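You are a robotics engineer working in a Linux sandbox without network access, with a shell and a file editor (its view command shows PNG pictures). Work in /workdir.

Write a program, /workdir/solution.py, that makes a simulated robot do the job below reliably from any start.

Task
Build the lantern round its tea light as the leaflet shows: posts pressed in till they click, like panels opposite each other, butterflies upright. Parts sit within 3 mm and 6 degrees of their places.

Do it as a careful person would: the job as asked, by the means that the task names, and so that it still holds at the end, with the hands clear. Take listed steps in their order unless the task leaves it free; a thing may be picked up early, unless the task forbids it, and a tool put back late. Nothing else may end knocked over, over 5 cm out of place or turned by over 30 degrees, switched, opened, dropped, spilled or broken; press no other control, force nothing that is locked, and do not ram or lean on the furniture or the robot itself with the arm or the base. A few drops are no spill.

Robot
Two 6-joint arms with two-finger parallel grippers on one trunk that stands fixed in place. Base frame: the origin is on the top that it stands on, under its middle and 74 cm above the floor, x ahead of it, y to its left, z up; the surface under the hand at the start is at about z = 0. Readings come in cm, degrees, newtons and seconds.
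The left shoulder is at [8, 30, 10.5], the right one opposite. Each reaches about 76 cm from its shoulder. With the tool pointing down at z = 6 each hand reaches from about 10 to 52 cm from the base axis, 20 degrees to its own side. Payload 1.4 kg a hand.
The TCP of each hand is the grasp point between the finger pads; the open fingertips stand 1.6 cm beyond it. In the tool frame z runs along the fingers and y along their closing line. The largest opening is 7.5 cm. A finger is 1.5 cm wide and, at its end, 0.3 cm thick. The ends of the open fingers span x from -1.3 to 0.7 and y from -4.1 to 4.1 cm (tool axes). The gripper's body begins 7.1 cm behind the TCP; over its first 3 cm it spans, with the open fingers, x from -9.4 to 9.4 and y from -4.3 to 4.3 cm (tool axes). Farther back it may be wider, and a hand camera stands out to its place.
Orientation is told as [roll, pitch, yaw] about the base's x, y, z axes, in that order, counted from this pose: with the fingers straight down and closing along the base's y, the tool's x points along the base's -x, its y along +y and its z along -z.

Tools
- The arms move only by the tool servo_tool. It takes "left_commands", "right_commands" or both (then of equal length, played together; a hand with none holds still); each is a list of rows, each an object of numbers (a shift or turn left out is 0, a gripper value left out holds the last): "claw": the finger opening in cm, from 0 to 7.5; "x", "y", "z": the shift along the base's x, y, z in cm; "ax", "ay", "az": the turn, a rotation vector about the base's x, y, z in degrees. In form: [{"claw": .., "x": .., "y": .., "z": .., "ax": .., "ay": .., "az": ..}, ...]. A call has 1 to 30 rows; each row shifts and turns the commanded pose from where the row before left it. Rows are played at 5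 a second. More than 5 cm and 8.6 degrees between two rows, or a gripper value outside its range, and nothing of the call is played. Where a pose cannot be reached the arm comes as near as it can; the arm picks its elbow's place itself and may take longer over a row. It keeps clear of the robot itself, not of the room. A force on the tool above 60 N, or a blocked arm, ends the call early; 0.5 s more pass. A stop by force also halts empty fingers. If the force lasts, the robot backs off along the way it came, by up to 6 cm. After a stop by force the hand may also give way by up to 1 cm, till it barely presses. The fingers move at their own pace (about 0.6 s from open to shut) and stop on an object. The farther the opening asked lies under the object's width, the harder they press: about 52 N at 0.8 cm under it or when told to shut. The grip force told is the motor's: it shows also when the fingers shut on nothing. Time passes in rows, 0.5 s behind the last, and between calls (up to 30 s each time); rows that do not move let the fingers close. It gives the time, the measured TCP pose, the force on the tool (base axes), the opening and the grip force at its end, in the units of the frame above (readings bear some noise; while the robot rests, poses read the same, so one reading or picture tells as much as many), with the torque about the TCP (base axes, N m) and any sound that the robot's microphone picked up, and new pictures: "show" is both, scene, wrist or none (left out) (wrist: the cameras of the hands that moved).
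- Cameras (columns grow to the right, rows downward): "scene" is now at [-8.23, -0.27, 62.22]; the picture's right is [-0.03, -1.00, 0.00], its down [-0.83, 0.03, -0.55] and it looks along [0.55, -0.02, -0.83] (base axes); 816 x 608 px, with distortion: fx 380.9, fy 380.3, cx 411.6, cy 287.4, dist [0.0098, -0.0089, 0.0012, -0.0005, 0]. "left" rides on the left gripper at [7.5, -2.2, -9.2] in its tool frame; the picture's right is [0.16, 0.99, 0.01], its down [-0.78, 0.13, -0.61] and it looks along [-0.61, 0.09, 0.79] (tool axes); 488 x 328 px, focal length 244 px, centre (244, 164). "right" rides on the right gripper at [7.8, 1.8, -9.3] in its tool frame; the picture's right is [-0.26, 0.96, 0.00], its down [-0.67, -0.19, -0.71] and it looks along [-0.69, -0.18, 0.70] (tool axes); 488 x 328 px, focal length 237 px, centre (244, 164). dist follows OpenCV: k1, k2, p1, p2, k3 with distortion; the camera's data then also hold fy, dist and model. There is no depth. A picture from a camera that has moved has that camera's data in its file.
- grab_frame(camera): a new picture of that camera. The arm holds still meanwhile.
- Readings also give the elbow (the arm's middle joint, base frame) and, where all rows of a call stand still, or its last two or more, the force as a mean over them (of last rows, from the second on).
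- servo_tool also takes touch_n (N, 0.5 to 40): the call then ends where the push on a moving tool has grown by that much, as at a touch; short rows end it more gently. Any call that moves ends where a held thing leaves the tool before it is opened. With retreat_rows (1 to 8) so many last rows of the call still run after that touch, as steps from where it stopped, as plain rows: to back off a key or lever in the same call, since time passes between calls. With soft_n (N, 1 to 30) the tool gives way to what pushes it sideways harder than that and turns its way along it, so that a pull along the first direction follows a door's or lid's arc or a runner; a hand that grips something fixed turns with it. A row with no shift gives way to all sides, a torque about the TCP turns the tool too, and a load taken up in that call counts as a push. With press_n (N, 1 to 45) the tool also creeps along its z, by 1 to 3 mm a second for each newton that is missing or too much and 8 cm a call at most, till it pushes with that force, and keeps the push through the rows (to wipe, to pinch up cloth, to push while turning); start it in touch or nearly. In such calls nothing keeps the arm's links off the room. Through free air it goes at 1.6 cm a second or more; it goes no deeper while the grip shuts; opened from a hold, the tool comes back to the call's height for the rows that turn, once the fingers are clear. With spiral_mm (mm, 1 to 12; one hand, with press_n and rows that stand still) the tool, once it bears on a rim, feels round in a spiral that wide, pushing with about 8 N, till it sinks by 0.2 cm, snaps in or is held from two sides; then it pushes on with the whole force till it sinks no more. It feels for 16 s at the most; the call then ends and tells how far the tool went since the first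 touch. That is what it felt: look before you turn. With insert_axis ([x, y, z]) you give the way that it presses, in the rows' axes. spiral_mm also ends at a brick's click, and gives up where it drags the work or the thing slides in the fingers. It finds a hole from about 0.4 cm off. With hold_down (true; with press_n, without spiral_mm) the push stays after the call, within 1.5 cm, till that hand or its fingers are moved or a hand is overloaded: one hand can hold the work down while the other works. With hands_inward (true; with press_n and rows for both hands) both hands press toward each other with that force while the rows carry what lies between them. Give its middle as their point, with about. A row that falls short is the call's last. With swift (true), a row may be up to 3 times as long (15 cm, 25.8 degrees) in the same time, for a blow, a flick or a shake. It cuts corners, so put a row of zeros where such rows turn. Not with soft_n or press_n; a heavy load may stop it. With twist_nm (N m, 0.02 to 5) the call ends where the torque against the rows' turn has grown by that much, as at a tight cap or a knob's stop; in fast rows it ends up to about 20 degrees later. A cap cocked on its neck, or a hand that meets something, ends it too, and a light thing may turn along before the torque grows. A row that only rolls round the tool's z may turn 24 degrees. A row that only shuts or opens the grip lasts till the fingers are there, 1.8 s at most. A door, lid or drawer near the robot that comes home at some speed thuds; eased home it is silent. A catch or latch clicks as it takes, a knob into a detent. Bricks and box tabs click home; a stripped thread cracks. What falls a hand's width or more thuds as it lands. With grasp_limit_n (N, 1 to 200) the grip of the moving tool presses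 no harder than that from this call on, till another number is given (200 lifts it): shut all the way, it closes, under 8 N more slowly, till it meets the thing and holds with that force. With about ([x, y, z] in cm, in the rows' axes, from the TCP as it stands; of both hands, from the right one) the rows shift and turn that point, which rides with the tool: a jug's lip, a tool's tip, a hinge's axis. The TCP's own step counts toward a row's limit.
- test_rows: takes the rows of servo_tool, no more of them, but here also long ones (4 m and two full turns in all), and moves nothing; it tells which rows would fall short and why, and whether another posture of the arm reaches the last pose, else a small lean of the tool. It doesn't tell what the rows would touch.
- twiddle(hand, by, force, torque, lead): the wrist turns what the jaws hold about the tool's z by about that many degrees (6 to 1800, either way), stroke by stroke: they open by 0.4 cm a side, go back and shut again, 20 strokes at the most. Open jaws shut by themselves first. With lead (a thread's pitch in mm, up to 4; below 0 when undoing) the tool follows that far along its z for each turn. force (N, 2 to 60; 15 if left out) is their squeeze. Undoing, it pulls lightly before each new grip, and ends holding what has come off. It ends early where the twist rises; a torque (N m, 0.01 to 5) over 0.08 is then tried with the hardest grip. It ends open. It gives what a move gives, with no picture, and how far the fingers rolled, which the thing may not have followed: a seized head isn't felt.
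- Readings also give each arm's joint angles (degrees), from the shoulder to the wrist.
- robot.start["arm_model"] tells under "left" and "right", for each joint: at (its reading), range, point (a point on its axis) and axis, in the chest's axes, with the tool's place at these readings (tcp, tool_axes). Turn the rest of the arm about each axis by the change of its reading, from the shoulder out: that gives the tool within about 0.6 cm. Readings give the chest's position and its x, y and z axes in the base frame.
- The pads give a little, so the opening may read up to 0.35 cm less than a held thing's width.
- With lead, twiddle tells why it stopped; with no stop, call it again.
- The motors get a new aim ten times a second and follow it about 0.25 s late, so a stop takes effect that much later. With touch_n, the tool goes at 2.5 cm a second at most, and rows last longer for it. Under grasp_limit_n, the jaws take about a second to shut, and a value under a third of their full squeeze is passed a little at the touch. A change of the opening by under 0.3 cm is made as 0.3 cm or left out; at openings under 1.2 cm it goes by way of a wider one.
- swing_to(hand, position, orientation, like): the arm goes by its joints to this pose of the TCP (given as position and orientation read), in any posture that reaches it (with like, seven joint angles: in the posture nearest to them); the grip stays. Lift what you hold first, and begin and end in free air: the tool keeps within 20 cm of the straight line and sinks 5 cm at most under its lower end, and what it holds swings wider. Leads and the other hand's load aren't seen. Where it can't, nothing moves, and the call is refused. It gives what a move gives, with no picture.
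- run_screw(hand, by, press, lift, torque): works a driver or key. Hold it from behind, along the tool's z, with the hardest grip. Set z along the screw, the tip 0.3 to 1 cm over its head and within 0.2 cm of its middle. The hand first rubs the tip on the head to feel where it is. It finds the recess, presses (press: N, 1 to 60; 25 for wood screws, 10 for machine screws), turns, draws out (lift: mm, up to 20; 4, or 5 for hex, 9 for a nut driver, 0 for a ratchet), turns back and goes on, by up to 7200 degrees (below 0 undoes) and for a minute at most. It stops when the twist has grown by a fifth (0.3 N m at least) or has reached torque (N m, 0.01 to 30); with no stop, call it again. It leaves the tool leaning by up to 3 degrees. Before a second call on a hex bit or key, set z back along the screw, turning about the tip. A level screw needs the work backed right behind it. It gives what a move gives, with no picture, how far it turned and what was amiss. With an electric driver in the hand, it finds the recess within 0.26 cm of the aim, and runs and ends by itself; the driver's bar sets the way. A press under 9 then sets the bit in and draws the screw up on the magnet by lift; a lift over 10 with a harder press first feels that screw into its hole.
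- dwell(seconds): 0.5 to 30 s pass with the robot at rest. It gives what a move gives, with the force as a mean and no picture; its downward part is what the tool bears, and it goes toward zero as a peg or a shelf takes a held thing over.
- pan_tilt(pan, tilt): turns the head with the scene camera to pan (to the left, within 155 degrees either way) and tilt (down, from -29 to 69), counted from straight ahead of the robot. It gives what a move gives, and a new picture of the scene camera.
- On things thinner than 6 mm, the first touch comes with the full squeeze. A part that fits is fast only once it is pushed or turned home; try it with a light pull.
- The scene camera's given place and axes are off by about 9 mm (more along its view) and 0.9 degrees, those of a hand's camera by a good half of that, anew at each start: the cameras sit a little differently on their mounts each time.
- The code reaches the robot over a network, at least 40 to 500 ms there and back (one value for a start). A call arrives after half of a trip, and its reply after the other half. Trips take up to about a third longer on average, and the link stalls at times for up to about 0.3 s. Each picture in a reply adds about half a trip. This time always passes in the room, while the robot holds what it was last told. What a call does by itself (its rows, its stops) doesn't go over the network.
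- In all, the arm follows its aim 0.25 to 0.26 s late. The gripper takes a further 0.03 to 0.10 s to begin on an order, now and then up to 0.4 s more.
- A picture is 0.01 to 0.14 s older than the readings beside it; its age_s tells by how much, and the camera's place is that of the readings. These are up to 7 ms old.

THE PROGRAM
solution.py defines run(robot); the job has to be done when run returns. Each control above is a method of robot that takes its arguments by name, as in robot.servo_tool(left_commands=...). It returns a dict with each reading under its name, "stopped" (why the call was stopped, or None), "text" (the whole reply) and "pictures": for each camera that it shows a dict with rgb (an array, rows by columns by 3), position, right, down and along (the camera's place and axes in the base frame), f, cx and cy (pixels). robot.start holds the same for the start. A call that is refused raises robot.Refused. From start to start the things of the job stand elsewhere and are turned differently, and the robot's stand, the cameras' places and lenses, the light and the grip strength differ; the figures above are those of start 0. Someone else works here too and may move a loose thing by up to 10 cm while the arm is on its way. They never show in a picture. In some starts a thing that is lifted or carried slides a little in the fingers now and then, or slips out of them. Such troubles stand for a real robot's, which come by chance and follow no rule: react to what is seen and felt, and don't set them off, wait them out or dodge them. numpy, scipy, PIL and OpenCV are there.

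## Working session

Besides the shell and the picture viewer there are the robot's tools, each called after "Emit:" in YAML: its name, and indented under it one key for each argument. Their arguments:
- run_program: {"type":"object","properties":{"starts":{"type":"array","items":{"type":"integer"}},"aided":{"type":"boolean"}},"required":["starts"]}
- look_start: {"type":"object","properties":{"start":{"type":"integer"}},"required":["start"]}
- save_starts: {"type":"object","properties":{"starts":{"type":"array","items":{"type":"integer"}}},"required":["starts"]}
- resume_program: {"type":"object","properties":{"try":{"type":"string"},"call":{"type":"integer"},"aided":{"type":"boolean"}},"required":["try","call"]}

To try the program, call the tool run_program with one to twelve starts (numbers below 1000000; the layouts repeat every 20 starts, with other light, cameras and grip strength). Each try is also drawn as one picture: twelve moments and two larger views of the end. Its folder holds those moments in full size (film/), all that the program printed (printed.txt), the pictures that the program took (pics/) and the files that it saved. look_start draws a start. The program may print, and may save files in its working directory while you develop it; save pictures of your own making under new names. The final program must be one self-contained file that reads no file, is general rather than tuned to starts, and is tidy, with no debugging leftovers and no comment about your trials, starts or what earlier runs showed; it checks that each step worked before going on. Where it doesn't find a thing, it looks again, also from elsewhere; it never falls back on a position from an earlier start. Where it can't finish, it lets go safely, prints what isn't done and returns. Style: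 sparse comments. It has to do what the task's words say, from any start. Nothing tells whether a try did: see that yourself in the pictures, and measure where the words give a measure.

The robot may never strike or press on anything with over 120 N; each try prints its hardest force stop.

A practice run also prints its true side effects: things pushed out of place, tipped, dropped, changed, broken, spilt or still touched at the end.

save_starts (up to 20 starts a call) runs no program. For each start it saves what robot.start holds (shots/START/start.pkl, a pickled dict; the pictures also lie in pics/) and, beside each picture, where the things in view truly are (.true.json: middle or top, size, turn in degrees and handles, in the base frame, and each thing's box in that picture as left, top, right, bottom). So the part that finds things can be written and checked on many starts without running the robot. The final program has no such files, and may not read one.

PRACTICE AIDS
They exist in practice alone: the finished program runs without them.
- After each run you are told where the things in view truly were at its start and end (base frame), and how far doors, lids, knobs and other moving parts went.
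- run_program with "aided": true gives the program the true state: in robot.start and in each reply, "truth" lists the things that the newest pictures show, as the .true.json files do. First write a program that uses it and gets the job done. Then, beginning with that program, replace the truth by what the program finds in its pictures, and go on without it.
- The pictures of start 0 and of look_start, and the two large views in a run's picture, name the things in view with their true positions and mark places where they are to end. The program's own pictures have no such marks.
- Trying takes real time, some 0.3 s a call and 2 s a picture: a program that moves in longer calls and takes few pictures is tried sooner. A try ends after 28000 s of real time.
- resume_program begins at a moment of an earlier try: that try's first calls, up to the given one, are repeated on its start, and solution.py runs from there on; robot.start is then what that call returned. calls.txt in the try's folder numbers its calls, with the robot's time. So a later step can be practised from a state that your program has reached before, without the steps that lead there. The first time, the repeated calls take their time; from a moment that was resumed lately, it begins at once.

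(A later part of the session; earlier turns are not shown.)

View /workdir/v/a.png

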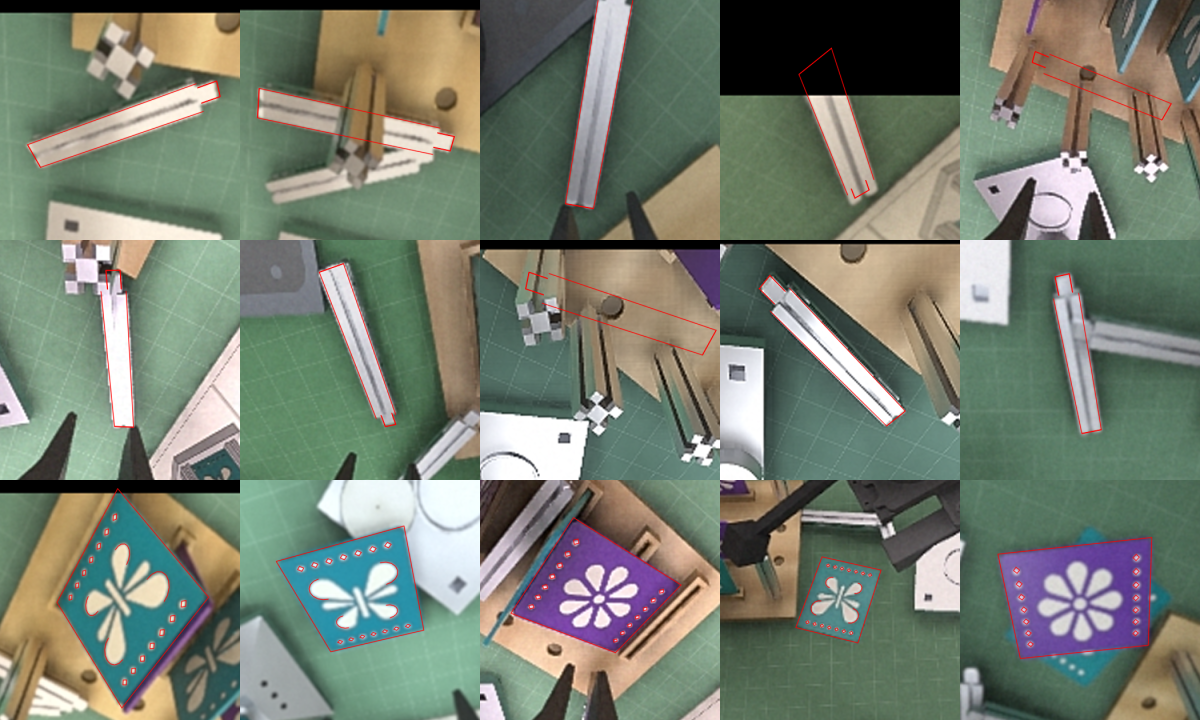

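```bash
cd /workdir && ls && cat build.sh && wc -l src/*.py && cat src/job.py
```

```text
a1.py
a2.py
a3.py
a4.py
a5.py
a6.py
a7.py
a8.py
build.sh
dl.py
e1.py
ed.py
held.pkl
lib.py
mont.py
out.txt
pics
plot.py
posts.pkl
runs
s1.py
s2.py
seg.sh
shots
solution.py
src
src_v1
src_v2
src_v3
src_v4
start0
survey.py
t1.py
t10.py
t11.py
t12.py
t13.py
t14.py
t15.py
t16.py
t17.py
t18.py
t19.py
t2.py
t20.py
t21.py
t22.py
t23.py
t24.py
t25.py
t26.py
t27.py
t28.py
t29.py
t3.py
t30.py
t31.py
t32.py
t33.py
t34.py
t35.py
t36.py
t37.py
t38.py
t39.py
t4.py
t5.py
t6.py
t7.py
t8.py
t9.py
v
v1.py
v2.py
v3.py
v4.py
#!/bin/bash
cd /workdir
cat src/{kin,view,calib,fit,things,arm,job}.py > /tmp/all.py
if [ "$1" = final ]; then grep -vE '^\s*trace(_[a-z]+)?\(' /tmp/all.py > solution.py; else cat /tmp/all.py src/dev.py ${1:+src/$1.py} > solution.py; fi
python3 -c "import solution" && wc -l solution.py
   285 src/arm.py
   163 src/calib.py
    27 src/dev.py
    22 src/drop1.py
    49 src/ex1.py
    55 src/ex2.py
    57 src/ex3.py
    12 src/ex4.py
   125 src/exA.py
   129 src/fit.py
   583 src/job.py
   124 src/kin.py
    23 src/kin0.py
     4 src/m1.py
    63 src/m2.py
   128 src/m3.py
   444 src/things.py
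   196 src/view.py
  2489 total
# ---------------------------------------------------------------- knowing the bench

MIDDLE = np.array([28.0, 0, 0])
TABLE = (shift([25, 0, -5]), np.array([100, 100, 5]))


class Bench:
    """Where the things are, and the ways to look at them."""

    def __init__(self, robot):
        self.robot, self.busy, self.held, self.hold = robot, None, None, np.eye(4)
        self.things = []
        view = View(robot.grab_frame(camera="scene")["pictures"]["scene"])
        for pan, tilt in ((0, 56), (12, 62), (-12, 50), (0, 66)):
            grid = Grid(view)
            self.mat = upright([0, 0, 0], grid.heading())
            found = grid.locate(inv(self.mat) @ view.T)
            if found:
                break
            view = View(robot.pan_tilt(pan=pan, tilt=tilt)["pictures"]["scene"])
        else:
            raise Failed("the cutting mat is not to be seen")
        self.head = self.mat @ found[0]
        self.arms = [Arm(robot, hand, self.mat) for hand in SIDE]

    def overview(self):
        view = View(self.robot.grab_frame(camera="scene")["pictures"]["scene"])
        view.T = self.head
        trace_view(None, view)
        return view

    def boxes(self, but=None, margin=0.0):
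        things = [thing for whole in self.things if whole is not but for thing in (whole, *whole.parts)]
        return [box for thing in things if thing is not but for box in thing.boxes(margin)]

    def obstacles(self, arm, but=None):
        other = self.other(arm)
        return [*self.boxes(but), *other.boxes(parked=other is self.busy), *arm.mast, TABLE]

    def other(self, arm):
        return self.arms[arm is self.arms[0]]

    def park(self, arm):
        if norm(gap(arm.parking, arm.tool)[:3]) > 3:
            arm.travel(arm.parking, self.obstacles(arm))

    def engage(self, arm):
        """Clears the other arm out of the way, and calibrates this one on first use."""
        if arm is not self.busy:
            self.park(self.other(arm))
            self.busy = arm
        for turn in (0, 55, -55, 20, -25, 40, -40, 0):
            if arm.model.fixes >= 4:
                return
            arm.travel(self.vantage(arm, apply(self.lantern.T, Z * BASE_TOP), 27, turn, 15, 5), self.obstacles(arm))
            if not arm.look(self.landmark).located:
                self.find_lantern()
        raise Failed(f"the {arm.hand} camera does not find the base")

    def landmark(self, view):
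        """By how many grid cells a view has to be shifted to agree with the base's known place."""
        start = self.lantern.scan([view], 7, [0])[0][1]
        fit = self.lantern.fit([view], start)
        off = (self.lantern.T[:3, 3] - fit.T[:3, 3]) @ self.mat[:3, :3]
        trace("landmark", off, fit.share, fit.count)
        if fit.share < 0.6 or norm(wrap(off, PITCH)) > 0.4:
            return None
        self.close_ups.append(view)
        return self.mat[:3, :3] @ (off - wrap(off, PITCH))

    def nearest(self, point):
        return self.arms[int(point[1] < 0)]

    def vantage(self, arm, point, distance, turn=0, lean=5, room=2.5):
        """A pose from which the hand's camera looks down on the point, past what the hand holds; or None."""
        mount, boxes = arm.model.mount, self.obstacles(arm)
        rays = [mount[:3, :3] @ arm.lens.bearings([arm.lens.w * share, arm.lens.h / 3.8])
                for share in (self.held.windows if self.held else (0.5,))]
        if not rays:
            rays, lean = [unit(apply(self.hold, self.held.cue) - mount[:3, 3])], np.degrees(np.arcsin(self.hold[2, 0]))
        ways = [(abs(a) / 25 + abs(b) / 10 + abs(c) / 3, a, b, c) for a in (0, 25, -25, 50, -50, 80, -80, 110, -110)
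                for b in (0, 10, -10, 20, -20, 30, -30, -42) for c in (0, 3, -3, 7, 12)]
        best = (1.0, None)
        for (_, a, b, c), ray in product(sorted(ways), rays):
            T = tool_pose(point, arm.bearing(point) + turn + a, lean + b)
            T = T @ shift(-mount[:3, 3] - ray * (distance + c))
            q = arm.model.joints(T)
            if joint_room(q) > 3 and abs(q[0]) < 115:
                best = max(best, (arm.room(q, boxes), T), key=lambda b: b[0])
                if best[0] > room:
                    break
        return best[1]

    def close_up(self, point, distance, turn=0, arm=None):
        first = arm or self.nearest(point)
        for arm in [first] if self.held else [first, self.other(first)]:
            if self.vantage(arm, point, distance, turn) is not None:
                self.engage(arm)
                arm.travel(self.vantage(arm, point, distance, turn), self.obstacles(arm))
                return arm.look()
        raise Failed("no hand camera can get a view")

    def outlooks(self):
        """Views of the whole bench, from ever more places."""
        yield self.overview()
        for arm in self.arms:
            self.park(arm)
        yield self.overview()
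        if not self.held and any(arm.model.fixes >= 4 for arm in self.arms):
            for spot in ([20, -22, 0], [35, -24, 0], [28, -4, 0], [22, 18, 0], [36, 14, 0]):
                yield self.close_up(np.array(spot, float), 32)

    def candidates(self, thing, view, z, least):
        found = thing.scan([view], 38, count=12, T=upright(MIDDLE + Z * z, heading(thing.T)))
        found = [(score, T) for score, T in found if clearance(T[None, :3, 3] * [1, 1, 0.4], self.boxes(thing))[0] > 1.5
                 and all(apply(inv(other.T), T[:3, 3])[0] < 0 for other in self.things if isinstance(other, Leaflet))]
        trace("candidates", thing.name, [(round(float(s), 2), *T[:2, 3].round().tolist()) for s, T in found[:4]])
        return [T for score, T in found[:4] if score > least]

    def find_lantern(self):
        for view in self.outlooks():
            for T in self.candidates(self.lantern, view, 0, 0.3):
                fit = self.lantern.fit([view], T, scaling=1e-5 if self.close_ups else 0.04)
                trace("lantern", fit.share, fit.count, fit.k)
                if fit.share > 0.72:
                    self.lantern.move(fit.T)
                    self.lantern.k = fit.k
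                    return
        raise Failed("the base is not to be found")

    def find_rack(self):
        for view in self.outlooks():
            for T in self.candidates(self.rack, view, 0, 0.42):
                self.rack.move(T)
                return view
        raise Failed("the rack is not to be found")

    def find_loose(self, part):
        """Finds the tea light or the roof, and makes sure of it from close by."""
        for view in self.outlooks():
            for T in self.candidates(part, view, (part.height + 1) * part.k, part.likely)[:2]:
                part.T = T
                if part not in self.things:
                    self.things.append(part)
                for turn in (30, -30) * any(self.vantage(arm, T[:3, 3], 23) is not None for arm in self.arms):
                    part.sighting = self.close_up(T[:3, 3] - Z * part.height / 2, 23, turn)
                    if part.spot(part.sighting, 3, self.boxes(part, 0.05)):
                        return
                self.things.remove(part)
        raise Failed(f"the {part.name} is not to be found")

    def survey(self):
        self.lantern, self.close_ups = Lantern(np.eye(4)), []
        leaflet = Leaflet(shift(MIDDLE + X * 17))
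        score, leaflet.T = leaflet.scan([self.overview()], 24)[0]
        self.things = [leaflet] * bool(score > 0.42)
        self.find_lantern()
        self.things.append(self.lantern)
        k = self.lantern.k
        self.rack, self.tea_light, self.roof = Rack(np.eye(4), k), TeaLight(np.eye(4), k), Roof(np.eye(4), k)
        self.rack.stock(self.find_rack())
        self.things.append(self.rack)
        for self.roof.T in self.candidates(self.roof, self.overview(), (self.roof.height + 1) * k, Roof.likely)[:1]:
            self.things.append(self.roof)
        self.engage(self.arms[1])
        k = self.lantern.fit(self.close_ups[-3:], scaling=0.02).k
        trace("scale", self.lantern.k, k, [part.name for part in self.rack.parts])
        for thing in (self.lantern, self.rack, self.tea_light, self.roof, *self.rack.parts):
            thing.T[2, 3] *= k / thing.k
            thing.k = k

    def track(self, view, hiding=(), least=0.0):
        """Follows the lantern's small shifts, if over the least; tells whether the view shows it about there."""
        lantern = self.lantern
        start = upright(lantern.T[:3, 3] * [1, 1, 0], heading(lantern.T))
        spread = (0.3, 0.3, 0.002 if view.located else 0.1, 0.01, 0.01, 1.5)
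        fit = lantern.fit([view], start, [*self.boxes(lantern, 0.1), *hiding], spread, (5, 3, 2, 1.5, 1.5))
        if fit.share < 0.6:
            start = lantern.scan([view], 2, range(-8, 9, 2), T=start)[0][1]
            other = lantern.fit([view], start, [*self.boxes(lantern, 0.1), *hiding], spread)
            fit = max(fit, other, key=lambda f: f.share)
        off = gap(fit.T, lantern.T)
        trace("track", view.located, fit.share, fit.count, off[[0, 1, 2, 5]])
        if fit.share < 0.5 or fit.count < 20:
            return False
        if norm(off * [1, 1, 0, 0, 0, 0.1]) >= least:
            lantern.move(fit.T)
        return True

    def in_the_way(self, tool, margin=0.15):
        return self.held.boxes(margin, tool @ self.hold) if self.held else []


# ---------------------------------------------------------------- building


class Builder(Bench):
    def strain(self, arm, T, heights, boxes, opening):
        """How awkward a pose is for the arm when raised by these heights."""
        joints = [arm.model.joints(shift(Z * z) @ T) for z in heights]
        free = min(map(joint_room, joints))
        room = min(arm.room(q, boxes, opening, False) for q in joints) if free > 2.5 else 0
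        stretch = norm(T[:2, 3] - [6, 30 * arm.side]) / 40
        return np.inf if room < 0.15 else 0.06 * max(0, 9 - free) ** 2 + 10 * max(0, 0.9 - room) ** 2 + stretch ** 2

    def facing(self, arm, part, grip, seat):
        """The best of the seat's like turns, with its cost."""
        boxes, rise = self.obstacles(arm, part), max(2.5 - grip[2, 3], part.rise + 1.5)
        ways = []
        for yaw, early in product(part.likeness, part.glides):
            turned = seat @ upright([0, 0, 0], yaw)
            cost = self.strain(arm, self.lantern.T @ turned @ grip, (early, rise), boxes, part.opening)
            if cost < np.inf and isinstance(part, Post):
                cost += 2 * arm.hampered(self.lantern.T @ turned @ grip, (inv(grip) @ part.foot)[:3, 3])
            ways.append((cost + early + (early > 0), turned))
        return min(ways, key=lambda way: way[0])

    def plan(self, part, seat):
        """The cost, arm, turn of the part's frame, grip and seat that leave the most room."""
        best = (np.inf,)
        for arm in self.arms:
            boxes = self.obstacles(arm, part)
            turns = [upright([0, 0, 0], yaw) for yaw in part.likeness]
            for effort, grip in sorted(part.grips(), key=lambda g: g[0]):
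                effort += 0.7 * (arm is not self.busy)
                corners = apply(inv(grip), part.outline())
                if effort > best[0] or corners[:, 2].min() < -6.2 or not arm.frames(apply(inv(grip), part.cue), 22):
                    continue
                take, turn = min(((self.strain(arm, part.T @ turn @ grip, (0, 2.5 - grip[2, 3]), boxes, part.opening), turn)
                                  for turn in turns), key=lambda c: c[0])
                if effort + take < best[0]:
                    put, turned = self.facing(arm, part, grip, seat)
                    best = min(best, (effort + take + put, arm, turn, grip, turned), key=lambda c: c[0])
        return best

    def choose(self, parts, seat):
        for _ in range(2):
            plan, part = min(((self.plan(part, seat), part) for part in parts), key=lambda p: p[0][0])
            if len(plan) == 1:
                raise Failed(f"no arm can bring the {part.name} to its place")
            _, arm, turn, grip, seat = plan
            ready = arm.model.fixes >= 4
            self.engage(arm)
            if ready:
                break
        trace("PLAN", part.name, plan[0], arm.hand, grip[:3, 3], np.degrees(np.arcsin(grip[0, 2])))
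        part.T = part.T @ turn
        return arm, part, grip

    def take(self, arm, part, grip):
        """Picks the part up, once the hand's camera has seen it there."""
        arm.claw, above = part.opening, shift(Z * (2.5 - grip[2, 3]))
        for _ in range(3):
            arm.travel(above @ part.T @ grip, self.obstacles(arm))
            if not part.confirm(arm.look(), self.boxes(part, 0.05)):
                raise Failed(f"the {part.name} is no longer where it was")
            miss = gap(above @ part.T @ grip, arm.tool)
            if norm(miss[:2]) < 0.8 and norm(miss[3:]) < 5:
                break
        arm.trim(above @ part.T @ grip, Z, (0.15, 0.15, 0.6, 1, 1, 1))
        arm.line(part.T @ grip)
        arm.look()
        arm.trim(part.T @ grip, Z, (0.06, 0.06, 0.12, 0.6, 0.6, 0.8))
        trace("at", gap(part.T @ grip, arm.tool))
        if norm(gap(part.T @ grip, arm.tool)[:3]) < 0.5:
            arm.grip(0, part.squeeze)
        if abs(arm.opening - part.width * part.k) > 0.35:
            self.let_go(arm, part)
            raise Failed(f"the fingers did not close on the {part.name}")
        self.held, self.hold, self.origin, arm.heard = part, inv(arm.tool) @ part.T, part.T, ""
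        upward = unit(self.hold[:3, 2] * [1, 0, 1])
        self.hold = pose(np.array([np.cross(Y, upward), Y, upward]).T, self.hold[:3, 3] * [1, 0, 1])
        self.grasp, self.slid = self.hold, 0.0
        for group in (self.things, self.rack.parts, self.lantern.parts):
            if part in group:
                group.remove(part)
        arm.load = apply(self.hold, part.outline())
        if not arm.line(shift(Z * part.lift) @ arm.tool):
            raise Failed(f"the {part.name} did not come up")

    def let_go(self, arm, part):
        arm.relax()
        arm.grip(part.opening)
        self.held, arm.load = None, np.zeros((0, 3))
        arm.line(shift(Z * max(1.5, part.T[2, 3] + 2.5 - arm.tool[2, 3])) @ arm.tool)

    def hang(self, arm, T):
        self.held.T, self.hold = T, inv(arm.tool) @ T
        arm.load = apply(self.hold, self.held.outline())
        slid = (inv(self.grasp) @ self.hold)[2, 3]
        if abs(slid - self.slid) > 0.2:
            self.slid = slid

    def gauge(self, arm, part, view, afar=False):
        """Measures how the part sits between the fingers; tells whether that is known now."""
        part.T = view.tool @ self.grasp @ shift(Z * self.slid)
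        if isinstance(part, Post):
            slide = min(part.held().slide(view), -self.slid)
            trace("slide", slide)
            if abs(slide) > (0.15 if afar else 0.27):
                self.hang(arm, part.T @ shift(Z * slide))
            # Near the base the post mirrors it, and its tip does not stand out.
            if not afar:
                return abs(slide) <= 0.27
        fit = part.held().in_hand(view, self.boxes(margin=0.05))
        trace("gauge", fit.share, fit.count, gap(inv(view.tool @ self.hold) @ fit.T, np.eye(4)))
        if fit.share < 0.55 or fit.count < 10:
            return False
        self.hang(arm, fit.T)
        return True

    def inspect(self, arm, part):
        """Looks from well above at the lantern, and at the held part against it."""
        for turn in (0, 0, 30, -30):
            view = self.close_up(apply(self.lantern.T, Z * 2.9), part.afar, turn, arm)
            if not self.track(view, self.in_the_way(view.tool)):
                self.find_lantern()
            elif self.gauge(arm, part, view, afar=True):
                return
        raise Failed(f"the {part.name} is not to be seen in the fingers")

    def watch(self, arm, part):
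        """Looks where the lantern is; tells whether it is known how the part sits in the fingers."""
        view = arm.look()
        if arm.opening < 0.3 * part.width:
            raise Failed(f"the {part.name} has slipped out")
        if not (self.track(view, self.in_the_way(view.tool))
                or self.track(self.overview(), self.in_the_way(view.tool, 0.3) + arm.boxes(), 0.17)):
            raise Failed("the lantern is no longer where it was")
        return self.gauge(arm, part, view)

    def hover(self, arm, part, target):
        """Brings the part's foot to the target, given in the lantern's frame; false if the part's hold is in doubt."""
        def goal(height=0.0):
            return shift(Z * height) @ self.lantern.T @ target @ inv(self.hold @ part.foot)

        if norm(gap(goal(0.5), arm.tool)[:3]) > 1.5:
            arm.travel(goal(1.5), self.obstacles(arm))
            if not self.watch(arm, part):
                return False
        for _ in range(5):
            foot = self.hold @ part.foot
            miss = gap(goal() @ foot, arm.tool @ foot)
            if (np.abs(miss) < 1.5 * np.array(part.leeway)).all():
                break
            if norm(miss[:3]) > 0.5 or norm(miss[3:]) > 2 or miss[2] > 0.2:
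                arm.line(goal(0.25))
            arm.trim(goal(), foot[:3, 3], part.leeway)
            if not self.watch(arm, part):
                return False
        return norm(gap(goal() @ foot, arm.tool @ foot)[:2]) < 0.2

    def enter(self, arm, part, seat):
        """Dips the part into the mouth of its seat, feeling round where it does not go in at once."""
        mouth = shift(Z * part.rise * part.k) @ seat @ part.foot
        bias, misses, sure = np.zeros(3), 0, True

        def depth():
            return (self.lantern.T @ mouth - arm.tool @ self.hold @ part.foot)[2, 3]

        for _ in range(14):
            if not sure:
                self.inspect(arm, part)
            rate = arm.rates((self.hold @ part.foot)[:3, 3])[:3, 1]
            feel = rot(Z * 137.5 * misses)[0] * 0.05 * np.sqrt(max(0, misses - 1))
            sure = self.hover(arm, part, shift((0.25 * rate / rate[2] + bias + feel) @ self.lantern.T[:3, :3]) @ mouth)
            trace("HOVER", sure, 10 * gap(inv(self.lantern.T @ mouth) @ arm.tool @ self.hold @ part.foot, np.eye(4)))
            if sure:
                for extra in (1.3, 1.8):
                    if depth() < part.bite + 0.05:
                        angle = (part.dip - depth()) / -rate[2] + extra
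                        arm.nod([*np.linspace(1.2, angle, 4), angle, angle])
                sure = self.watch(arm, part)
                trace("DIP", part.name, misses, 10 * gap(inv(self.lantern.T @ mouth) @ arm.tool @ self.hold @ part.foot, np.eye(4)), arm.force)
                if depth() > part.bite and (isinstance(part, Post) or self.lower(arm, part, seat)):
                    return
                if isinstance(part, Post) and abs(depth()) < 0.4:
                    # Touch tells what the picture cannot: how far along the line of sight the peg is.
                    ray = (arm.tool @ (self.hold @ part.foot - arm.model.mount))[:3, 3]
                    bias = -depth() * ray / ray[2]
                misses += 1
                sure = sure and misses % 3 > 0
            arm.relax()
            arm.line(shift(Z * max(0.3, depth() + 0.6)) @ arm.tool)
        raise Failed(f"the {part.name} does not go in")

    def lower(self, arm, part, seat):
        """Slides the part down in stages, as far as the hand has room; tells whether it went freely."""
        def left():
            return (arm.tool @ self.hold - self.lantern.T @ seat)[2, 3]

        T, boxes = self.lantern.T @ seat @ inv(self.hold), self.obstacles(arm)
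        early = next((z for z in part.glides if arm.room(arm.reach(shift(Z * z) @ T), boxes, part.opening, False) > 0.2),
                     part.glides[-1])
        for height in np.linspace(left(), early or -0.35, int(abs(left() - early) / 1.6) + 2)[1:]:
            arm.line(shift(Z * height) @ T)
            trace("lower", height, left(), arm.force)
            if left() > max(height, -0.2) + 0.6:
                return False
        return True

    def click(self, arm, point, travel):
        """Pushes ever harder till the fingers slip or the part is heard to snap in; tells whether it was."""
        q, level = arm.reach(shift(-Z * travel) @ arm.tool), apply(arm.tool, point)[2] - travel
        for force in range(6, 55, 6):
            if arm.clicked or apply(arm.tool, point)[2] < level - 0.4 - 0.02 * force or not arm.bear(q, point, force):
                break
        arm.relax()
        return arm.clicked

    def push_down(self, part, seat):
        """Presses a standing part home with the shut fingertips; tells whether it clicked."""
        top, tip, ways = part.T[:3, 3], np.array([0.45, 0, 1.6]), []
        for arm, turn, lean in product(self.arms, (0, 40, -40), (4, 10, 18, 26, 34)):
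            T = upright(top + Z * 0.3, arm.bearing(top) + turn) @ pinch([0, 0, 0], lean, tip)
            cost = self.strain(arm, T, (0, 1.5), self.obstacles(arm, part), 0)
            if cost < np.inf:
                ways.append((cost + 3 * arm.hampered(T, tip) + lean / 15 + abs(turn) / 80 + (arm is not self.busy), arm, T))
        if not ways:
            return False
        _, arm, T = min(ways, key=lambda way: way[0])
        self.engage(arm)
        arm.grip(0)
        arm.travel(shift(Z * 1.2) @ T, self.obstacles(arm))
        for _ in range(2):
            arm.look()
            arm.trim(T, tip, (0.05, 0.05, 0.12, 2, 2, 3))
        arm.heard = ""
        arm.nod([1.2, 1.8, 2.3, 2.3])
        self.click(arm, tip, apply(arm.tool, tip)[2] - seat[2, 3])
        arm.line(shift(Z * 1.5) @ T)
        return arm.clicked

    def seated(self, arm, part, seat):
        """Measures the part against its place, from up to three sides."""
        views, needed = [], 1 + isinstance(part, TeaLight)
        model = part.held() if isinstance(part, TeaLight) else part
        for turn in (None, 40, -40, 0):
            views.append(arm.look() if turn is None else self.close_up(part.T[:3, 3] - Z * 2, 24, turn, arm))
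            self.track(views[-1])
            place = self.lantern.T @ seat
            fit = model.fit(views[-needed:], place, self.boxes(part, 0.05), part.play)
            off = gap(inv(place) @ fit.T, np.eye(4))
            off[2] = max(off[2], 0)
            trace("SEATED", part.name, turn, fit.share, fit.count, off)
            if len(views) >= needed and fit.share > 0.6 and fit.count >= 15 and norm(off[:3]) < 0.28 and norm(off[3:]) < 5:
                return True
        return False

    def source(self, parts):
        """Those of the parts that a close look finds, as they stand now."""
        loose = parts[0] in (self.tea_light, self.roof)
        for turn in (0, 0, 40, -40):
            if loose and parts[0] not in self.lantern.parts:
                self.find_loose(parts[0])
                return parts
            middle = np.mean([part.T[:3, 3] for part in parts], 0)
            view = self.close_up(middle, 21, turn, None if turn else self.busy)
            found = [part for part in parts if part.spot(view, 3 if loose else 1.3, self.boxes(part, 0.05))]
            if found:
                return found
            if not loose:
                self.find_rack()
            elif turn:
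                self.lantern.parts.remove(parts[0])
        raise Failed(f"no {parts[0].name} is to be found")

    def put(self, arm, part, seat):
        """Brings the held part home and lets go; gives the seat, turned as the part is."""
        self.inspect(arm, part)
        seat = self.facing(arm, part, inv(self.hold), seat)[1]
        self.enter(arm, part, seat)
        if isinstance(part, Post):
            part.clicked = self.click(arm, (self.hold @ part.foot)[:3, 3], (arm.tool @ self.hold)[2, 3] - seat[2, 3])
        self.placed, part.T = part, self.lantern.T @ seat
        self.lantern.parts.append(part)
        self.let_go(arm, part)
        return seat

    def finish(self, arm, part, seat):
        """Makes sure that the part is home; one that lies amiss is left to be taken again."""
        seated = self.seated(arm, part, seat)
        if isinstance(part, Post):
            if seated and not part.clicked:
                part.clicked = self.push_down(part, seat)
                if not part.clicked:
                    raise Failed("the post did not click")
            seated = part.clicked
        if not seated:
            self.placed = None
            raise Failed(f"the {part.name} is not in its place")

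    def back_off(self):
        arm, part = self.busy, self.held
        arm.relax()
        if part and arm.opening < 0.3 * part.width:
            self.held, arm.load, part.T = None, np.zeros((0, 3)), self.origin
            if isinstance(part, (Post, Panel)):
                self.rack.parts.append(part)
        for _ in range(6):
            above = shift(Z * 2) @ arm.tool
            if arm.room(arm.q, [*self.boxes(), TABLE]) > 1.2 or joint_room(arm.model.joints(above)) < 1:
                break
            arm.line(above)

    def build_in(self, parts, seat):
        """Builds one of the parts in, and takes the work up again where something goes wrong."""
        self.placed = None
        for attempt in range(7):
            try:
                if attempt:
                    self.back_off()
                if not self.held and not self.placed:
                    amiss = [part for part in parts if part in self.lantern.parts]
                    self.take(*self.choose(self.source(amiss or parts), seat))
                if self.held:
                    seat = self.put(self.busy, self.held, seat)
                return self.finish(self.busy, self.placed, seat)
            except (Failed, self.robot.Refused) as trouble:
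                trace("TROUBLE", trouble)
                reason = str(trouble)
        raise Failed(reason)

    def panel_steps(self):
        """Gives each panel its side, like ones opposite, as suits the arms best."""
        panels = sorted(self.rack.parts, key=lambda part: part.colour != "teal")
        sides = [upright([0, 0, 0], yaw) @ shift(np.array([0, SOCKET, BASE_TOP + Panel.height]) * self.lantern.k)
                 for yaw in (0, 90, 180, 270)]
        costs = np.array([[min(99, self.plan(panel, side)[0]) for side in sides] for panel in panels])
        orders = [np.array([a, a + 2, a + b, a + b + 2]) % 4 for a in range(4) for b in (1, 3)]
        order = min(orders, key=lambda order: np.sum(costs[range(4), order] ** 2))
        return [([panel], sides[k]) for panel, k in zip(panels, order)]

    def steps(self):
        k = self.lantern.k
        yield [self.tea_light], shift(Z * (BASE_TOP + TeaLight.height) * k)
        sockets = [shift((corner * SOCKET + Z * POST_TOP) * k) for corner in CORNERS]
        for socket in sorted(sockets, key=lambda T: -norm((self.lantern.T @ T)[:2, 3] - [0, 20])):
            yield [part for part in self.rack.parts if isinstance(part, Post)], socket
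        yield from self.panel_steps()
        yield [self.roof], shift(Z * (POST_TOP - Roof.rise + Roof.height) * k)

    def build(self, to_do):
        self.survey()
        for parts, seat in self.steps():
            self.build_in(parts, seat)
            to_do.remove(parts[0].name)
            trace("DONE", parts[0].name, self.busy.reply["t"])

    def put_back(self, arm, part):
        """Sets the held part down where it came from."""
        arm.travel(shift(Z * part.lift) @ self.origin @ inv(self.hold), self.obstacles(arm))
        for height in (0.7, 0.5):
            arm.look()
            arm.trim(shift(Z * part.lift * height) @ self.origin @ inv(self.hold), Z, part.leeway)
        arm.line(self.origin @ inv(self.hold))
        part.T = self.origin
        self.things.append(part)
        self.let_go(arm, part)

    def leave(self):
        if self.busy:
            self.back_off()
            if self.held:
                self.put_back(self.busy, self.held)
            self.park(self.busy)


def run(robot):
    to_do = ["tea light"] + ["post"] * 4 + ["teal panel"] * 2 + ["purple panel"] * 2 + ["roof"]
    builder = None
    try:
        builder = Builder(robot)
        builder.build(to_do)
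    except (Failed, robot.Refused) as trouble:
        print(f"Stopped: {trouble}. Not built in: {', '.join(to_do)}.")
    try:
        if builder:
            builder.leave()
    except (Failed, robot.Refused) as trouble:
        print(f"The hands are not cleared away: {trouble}.")
    if not to_do:
        print("The lantern is built.")
```

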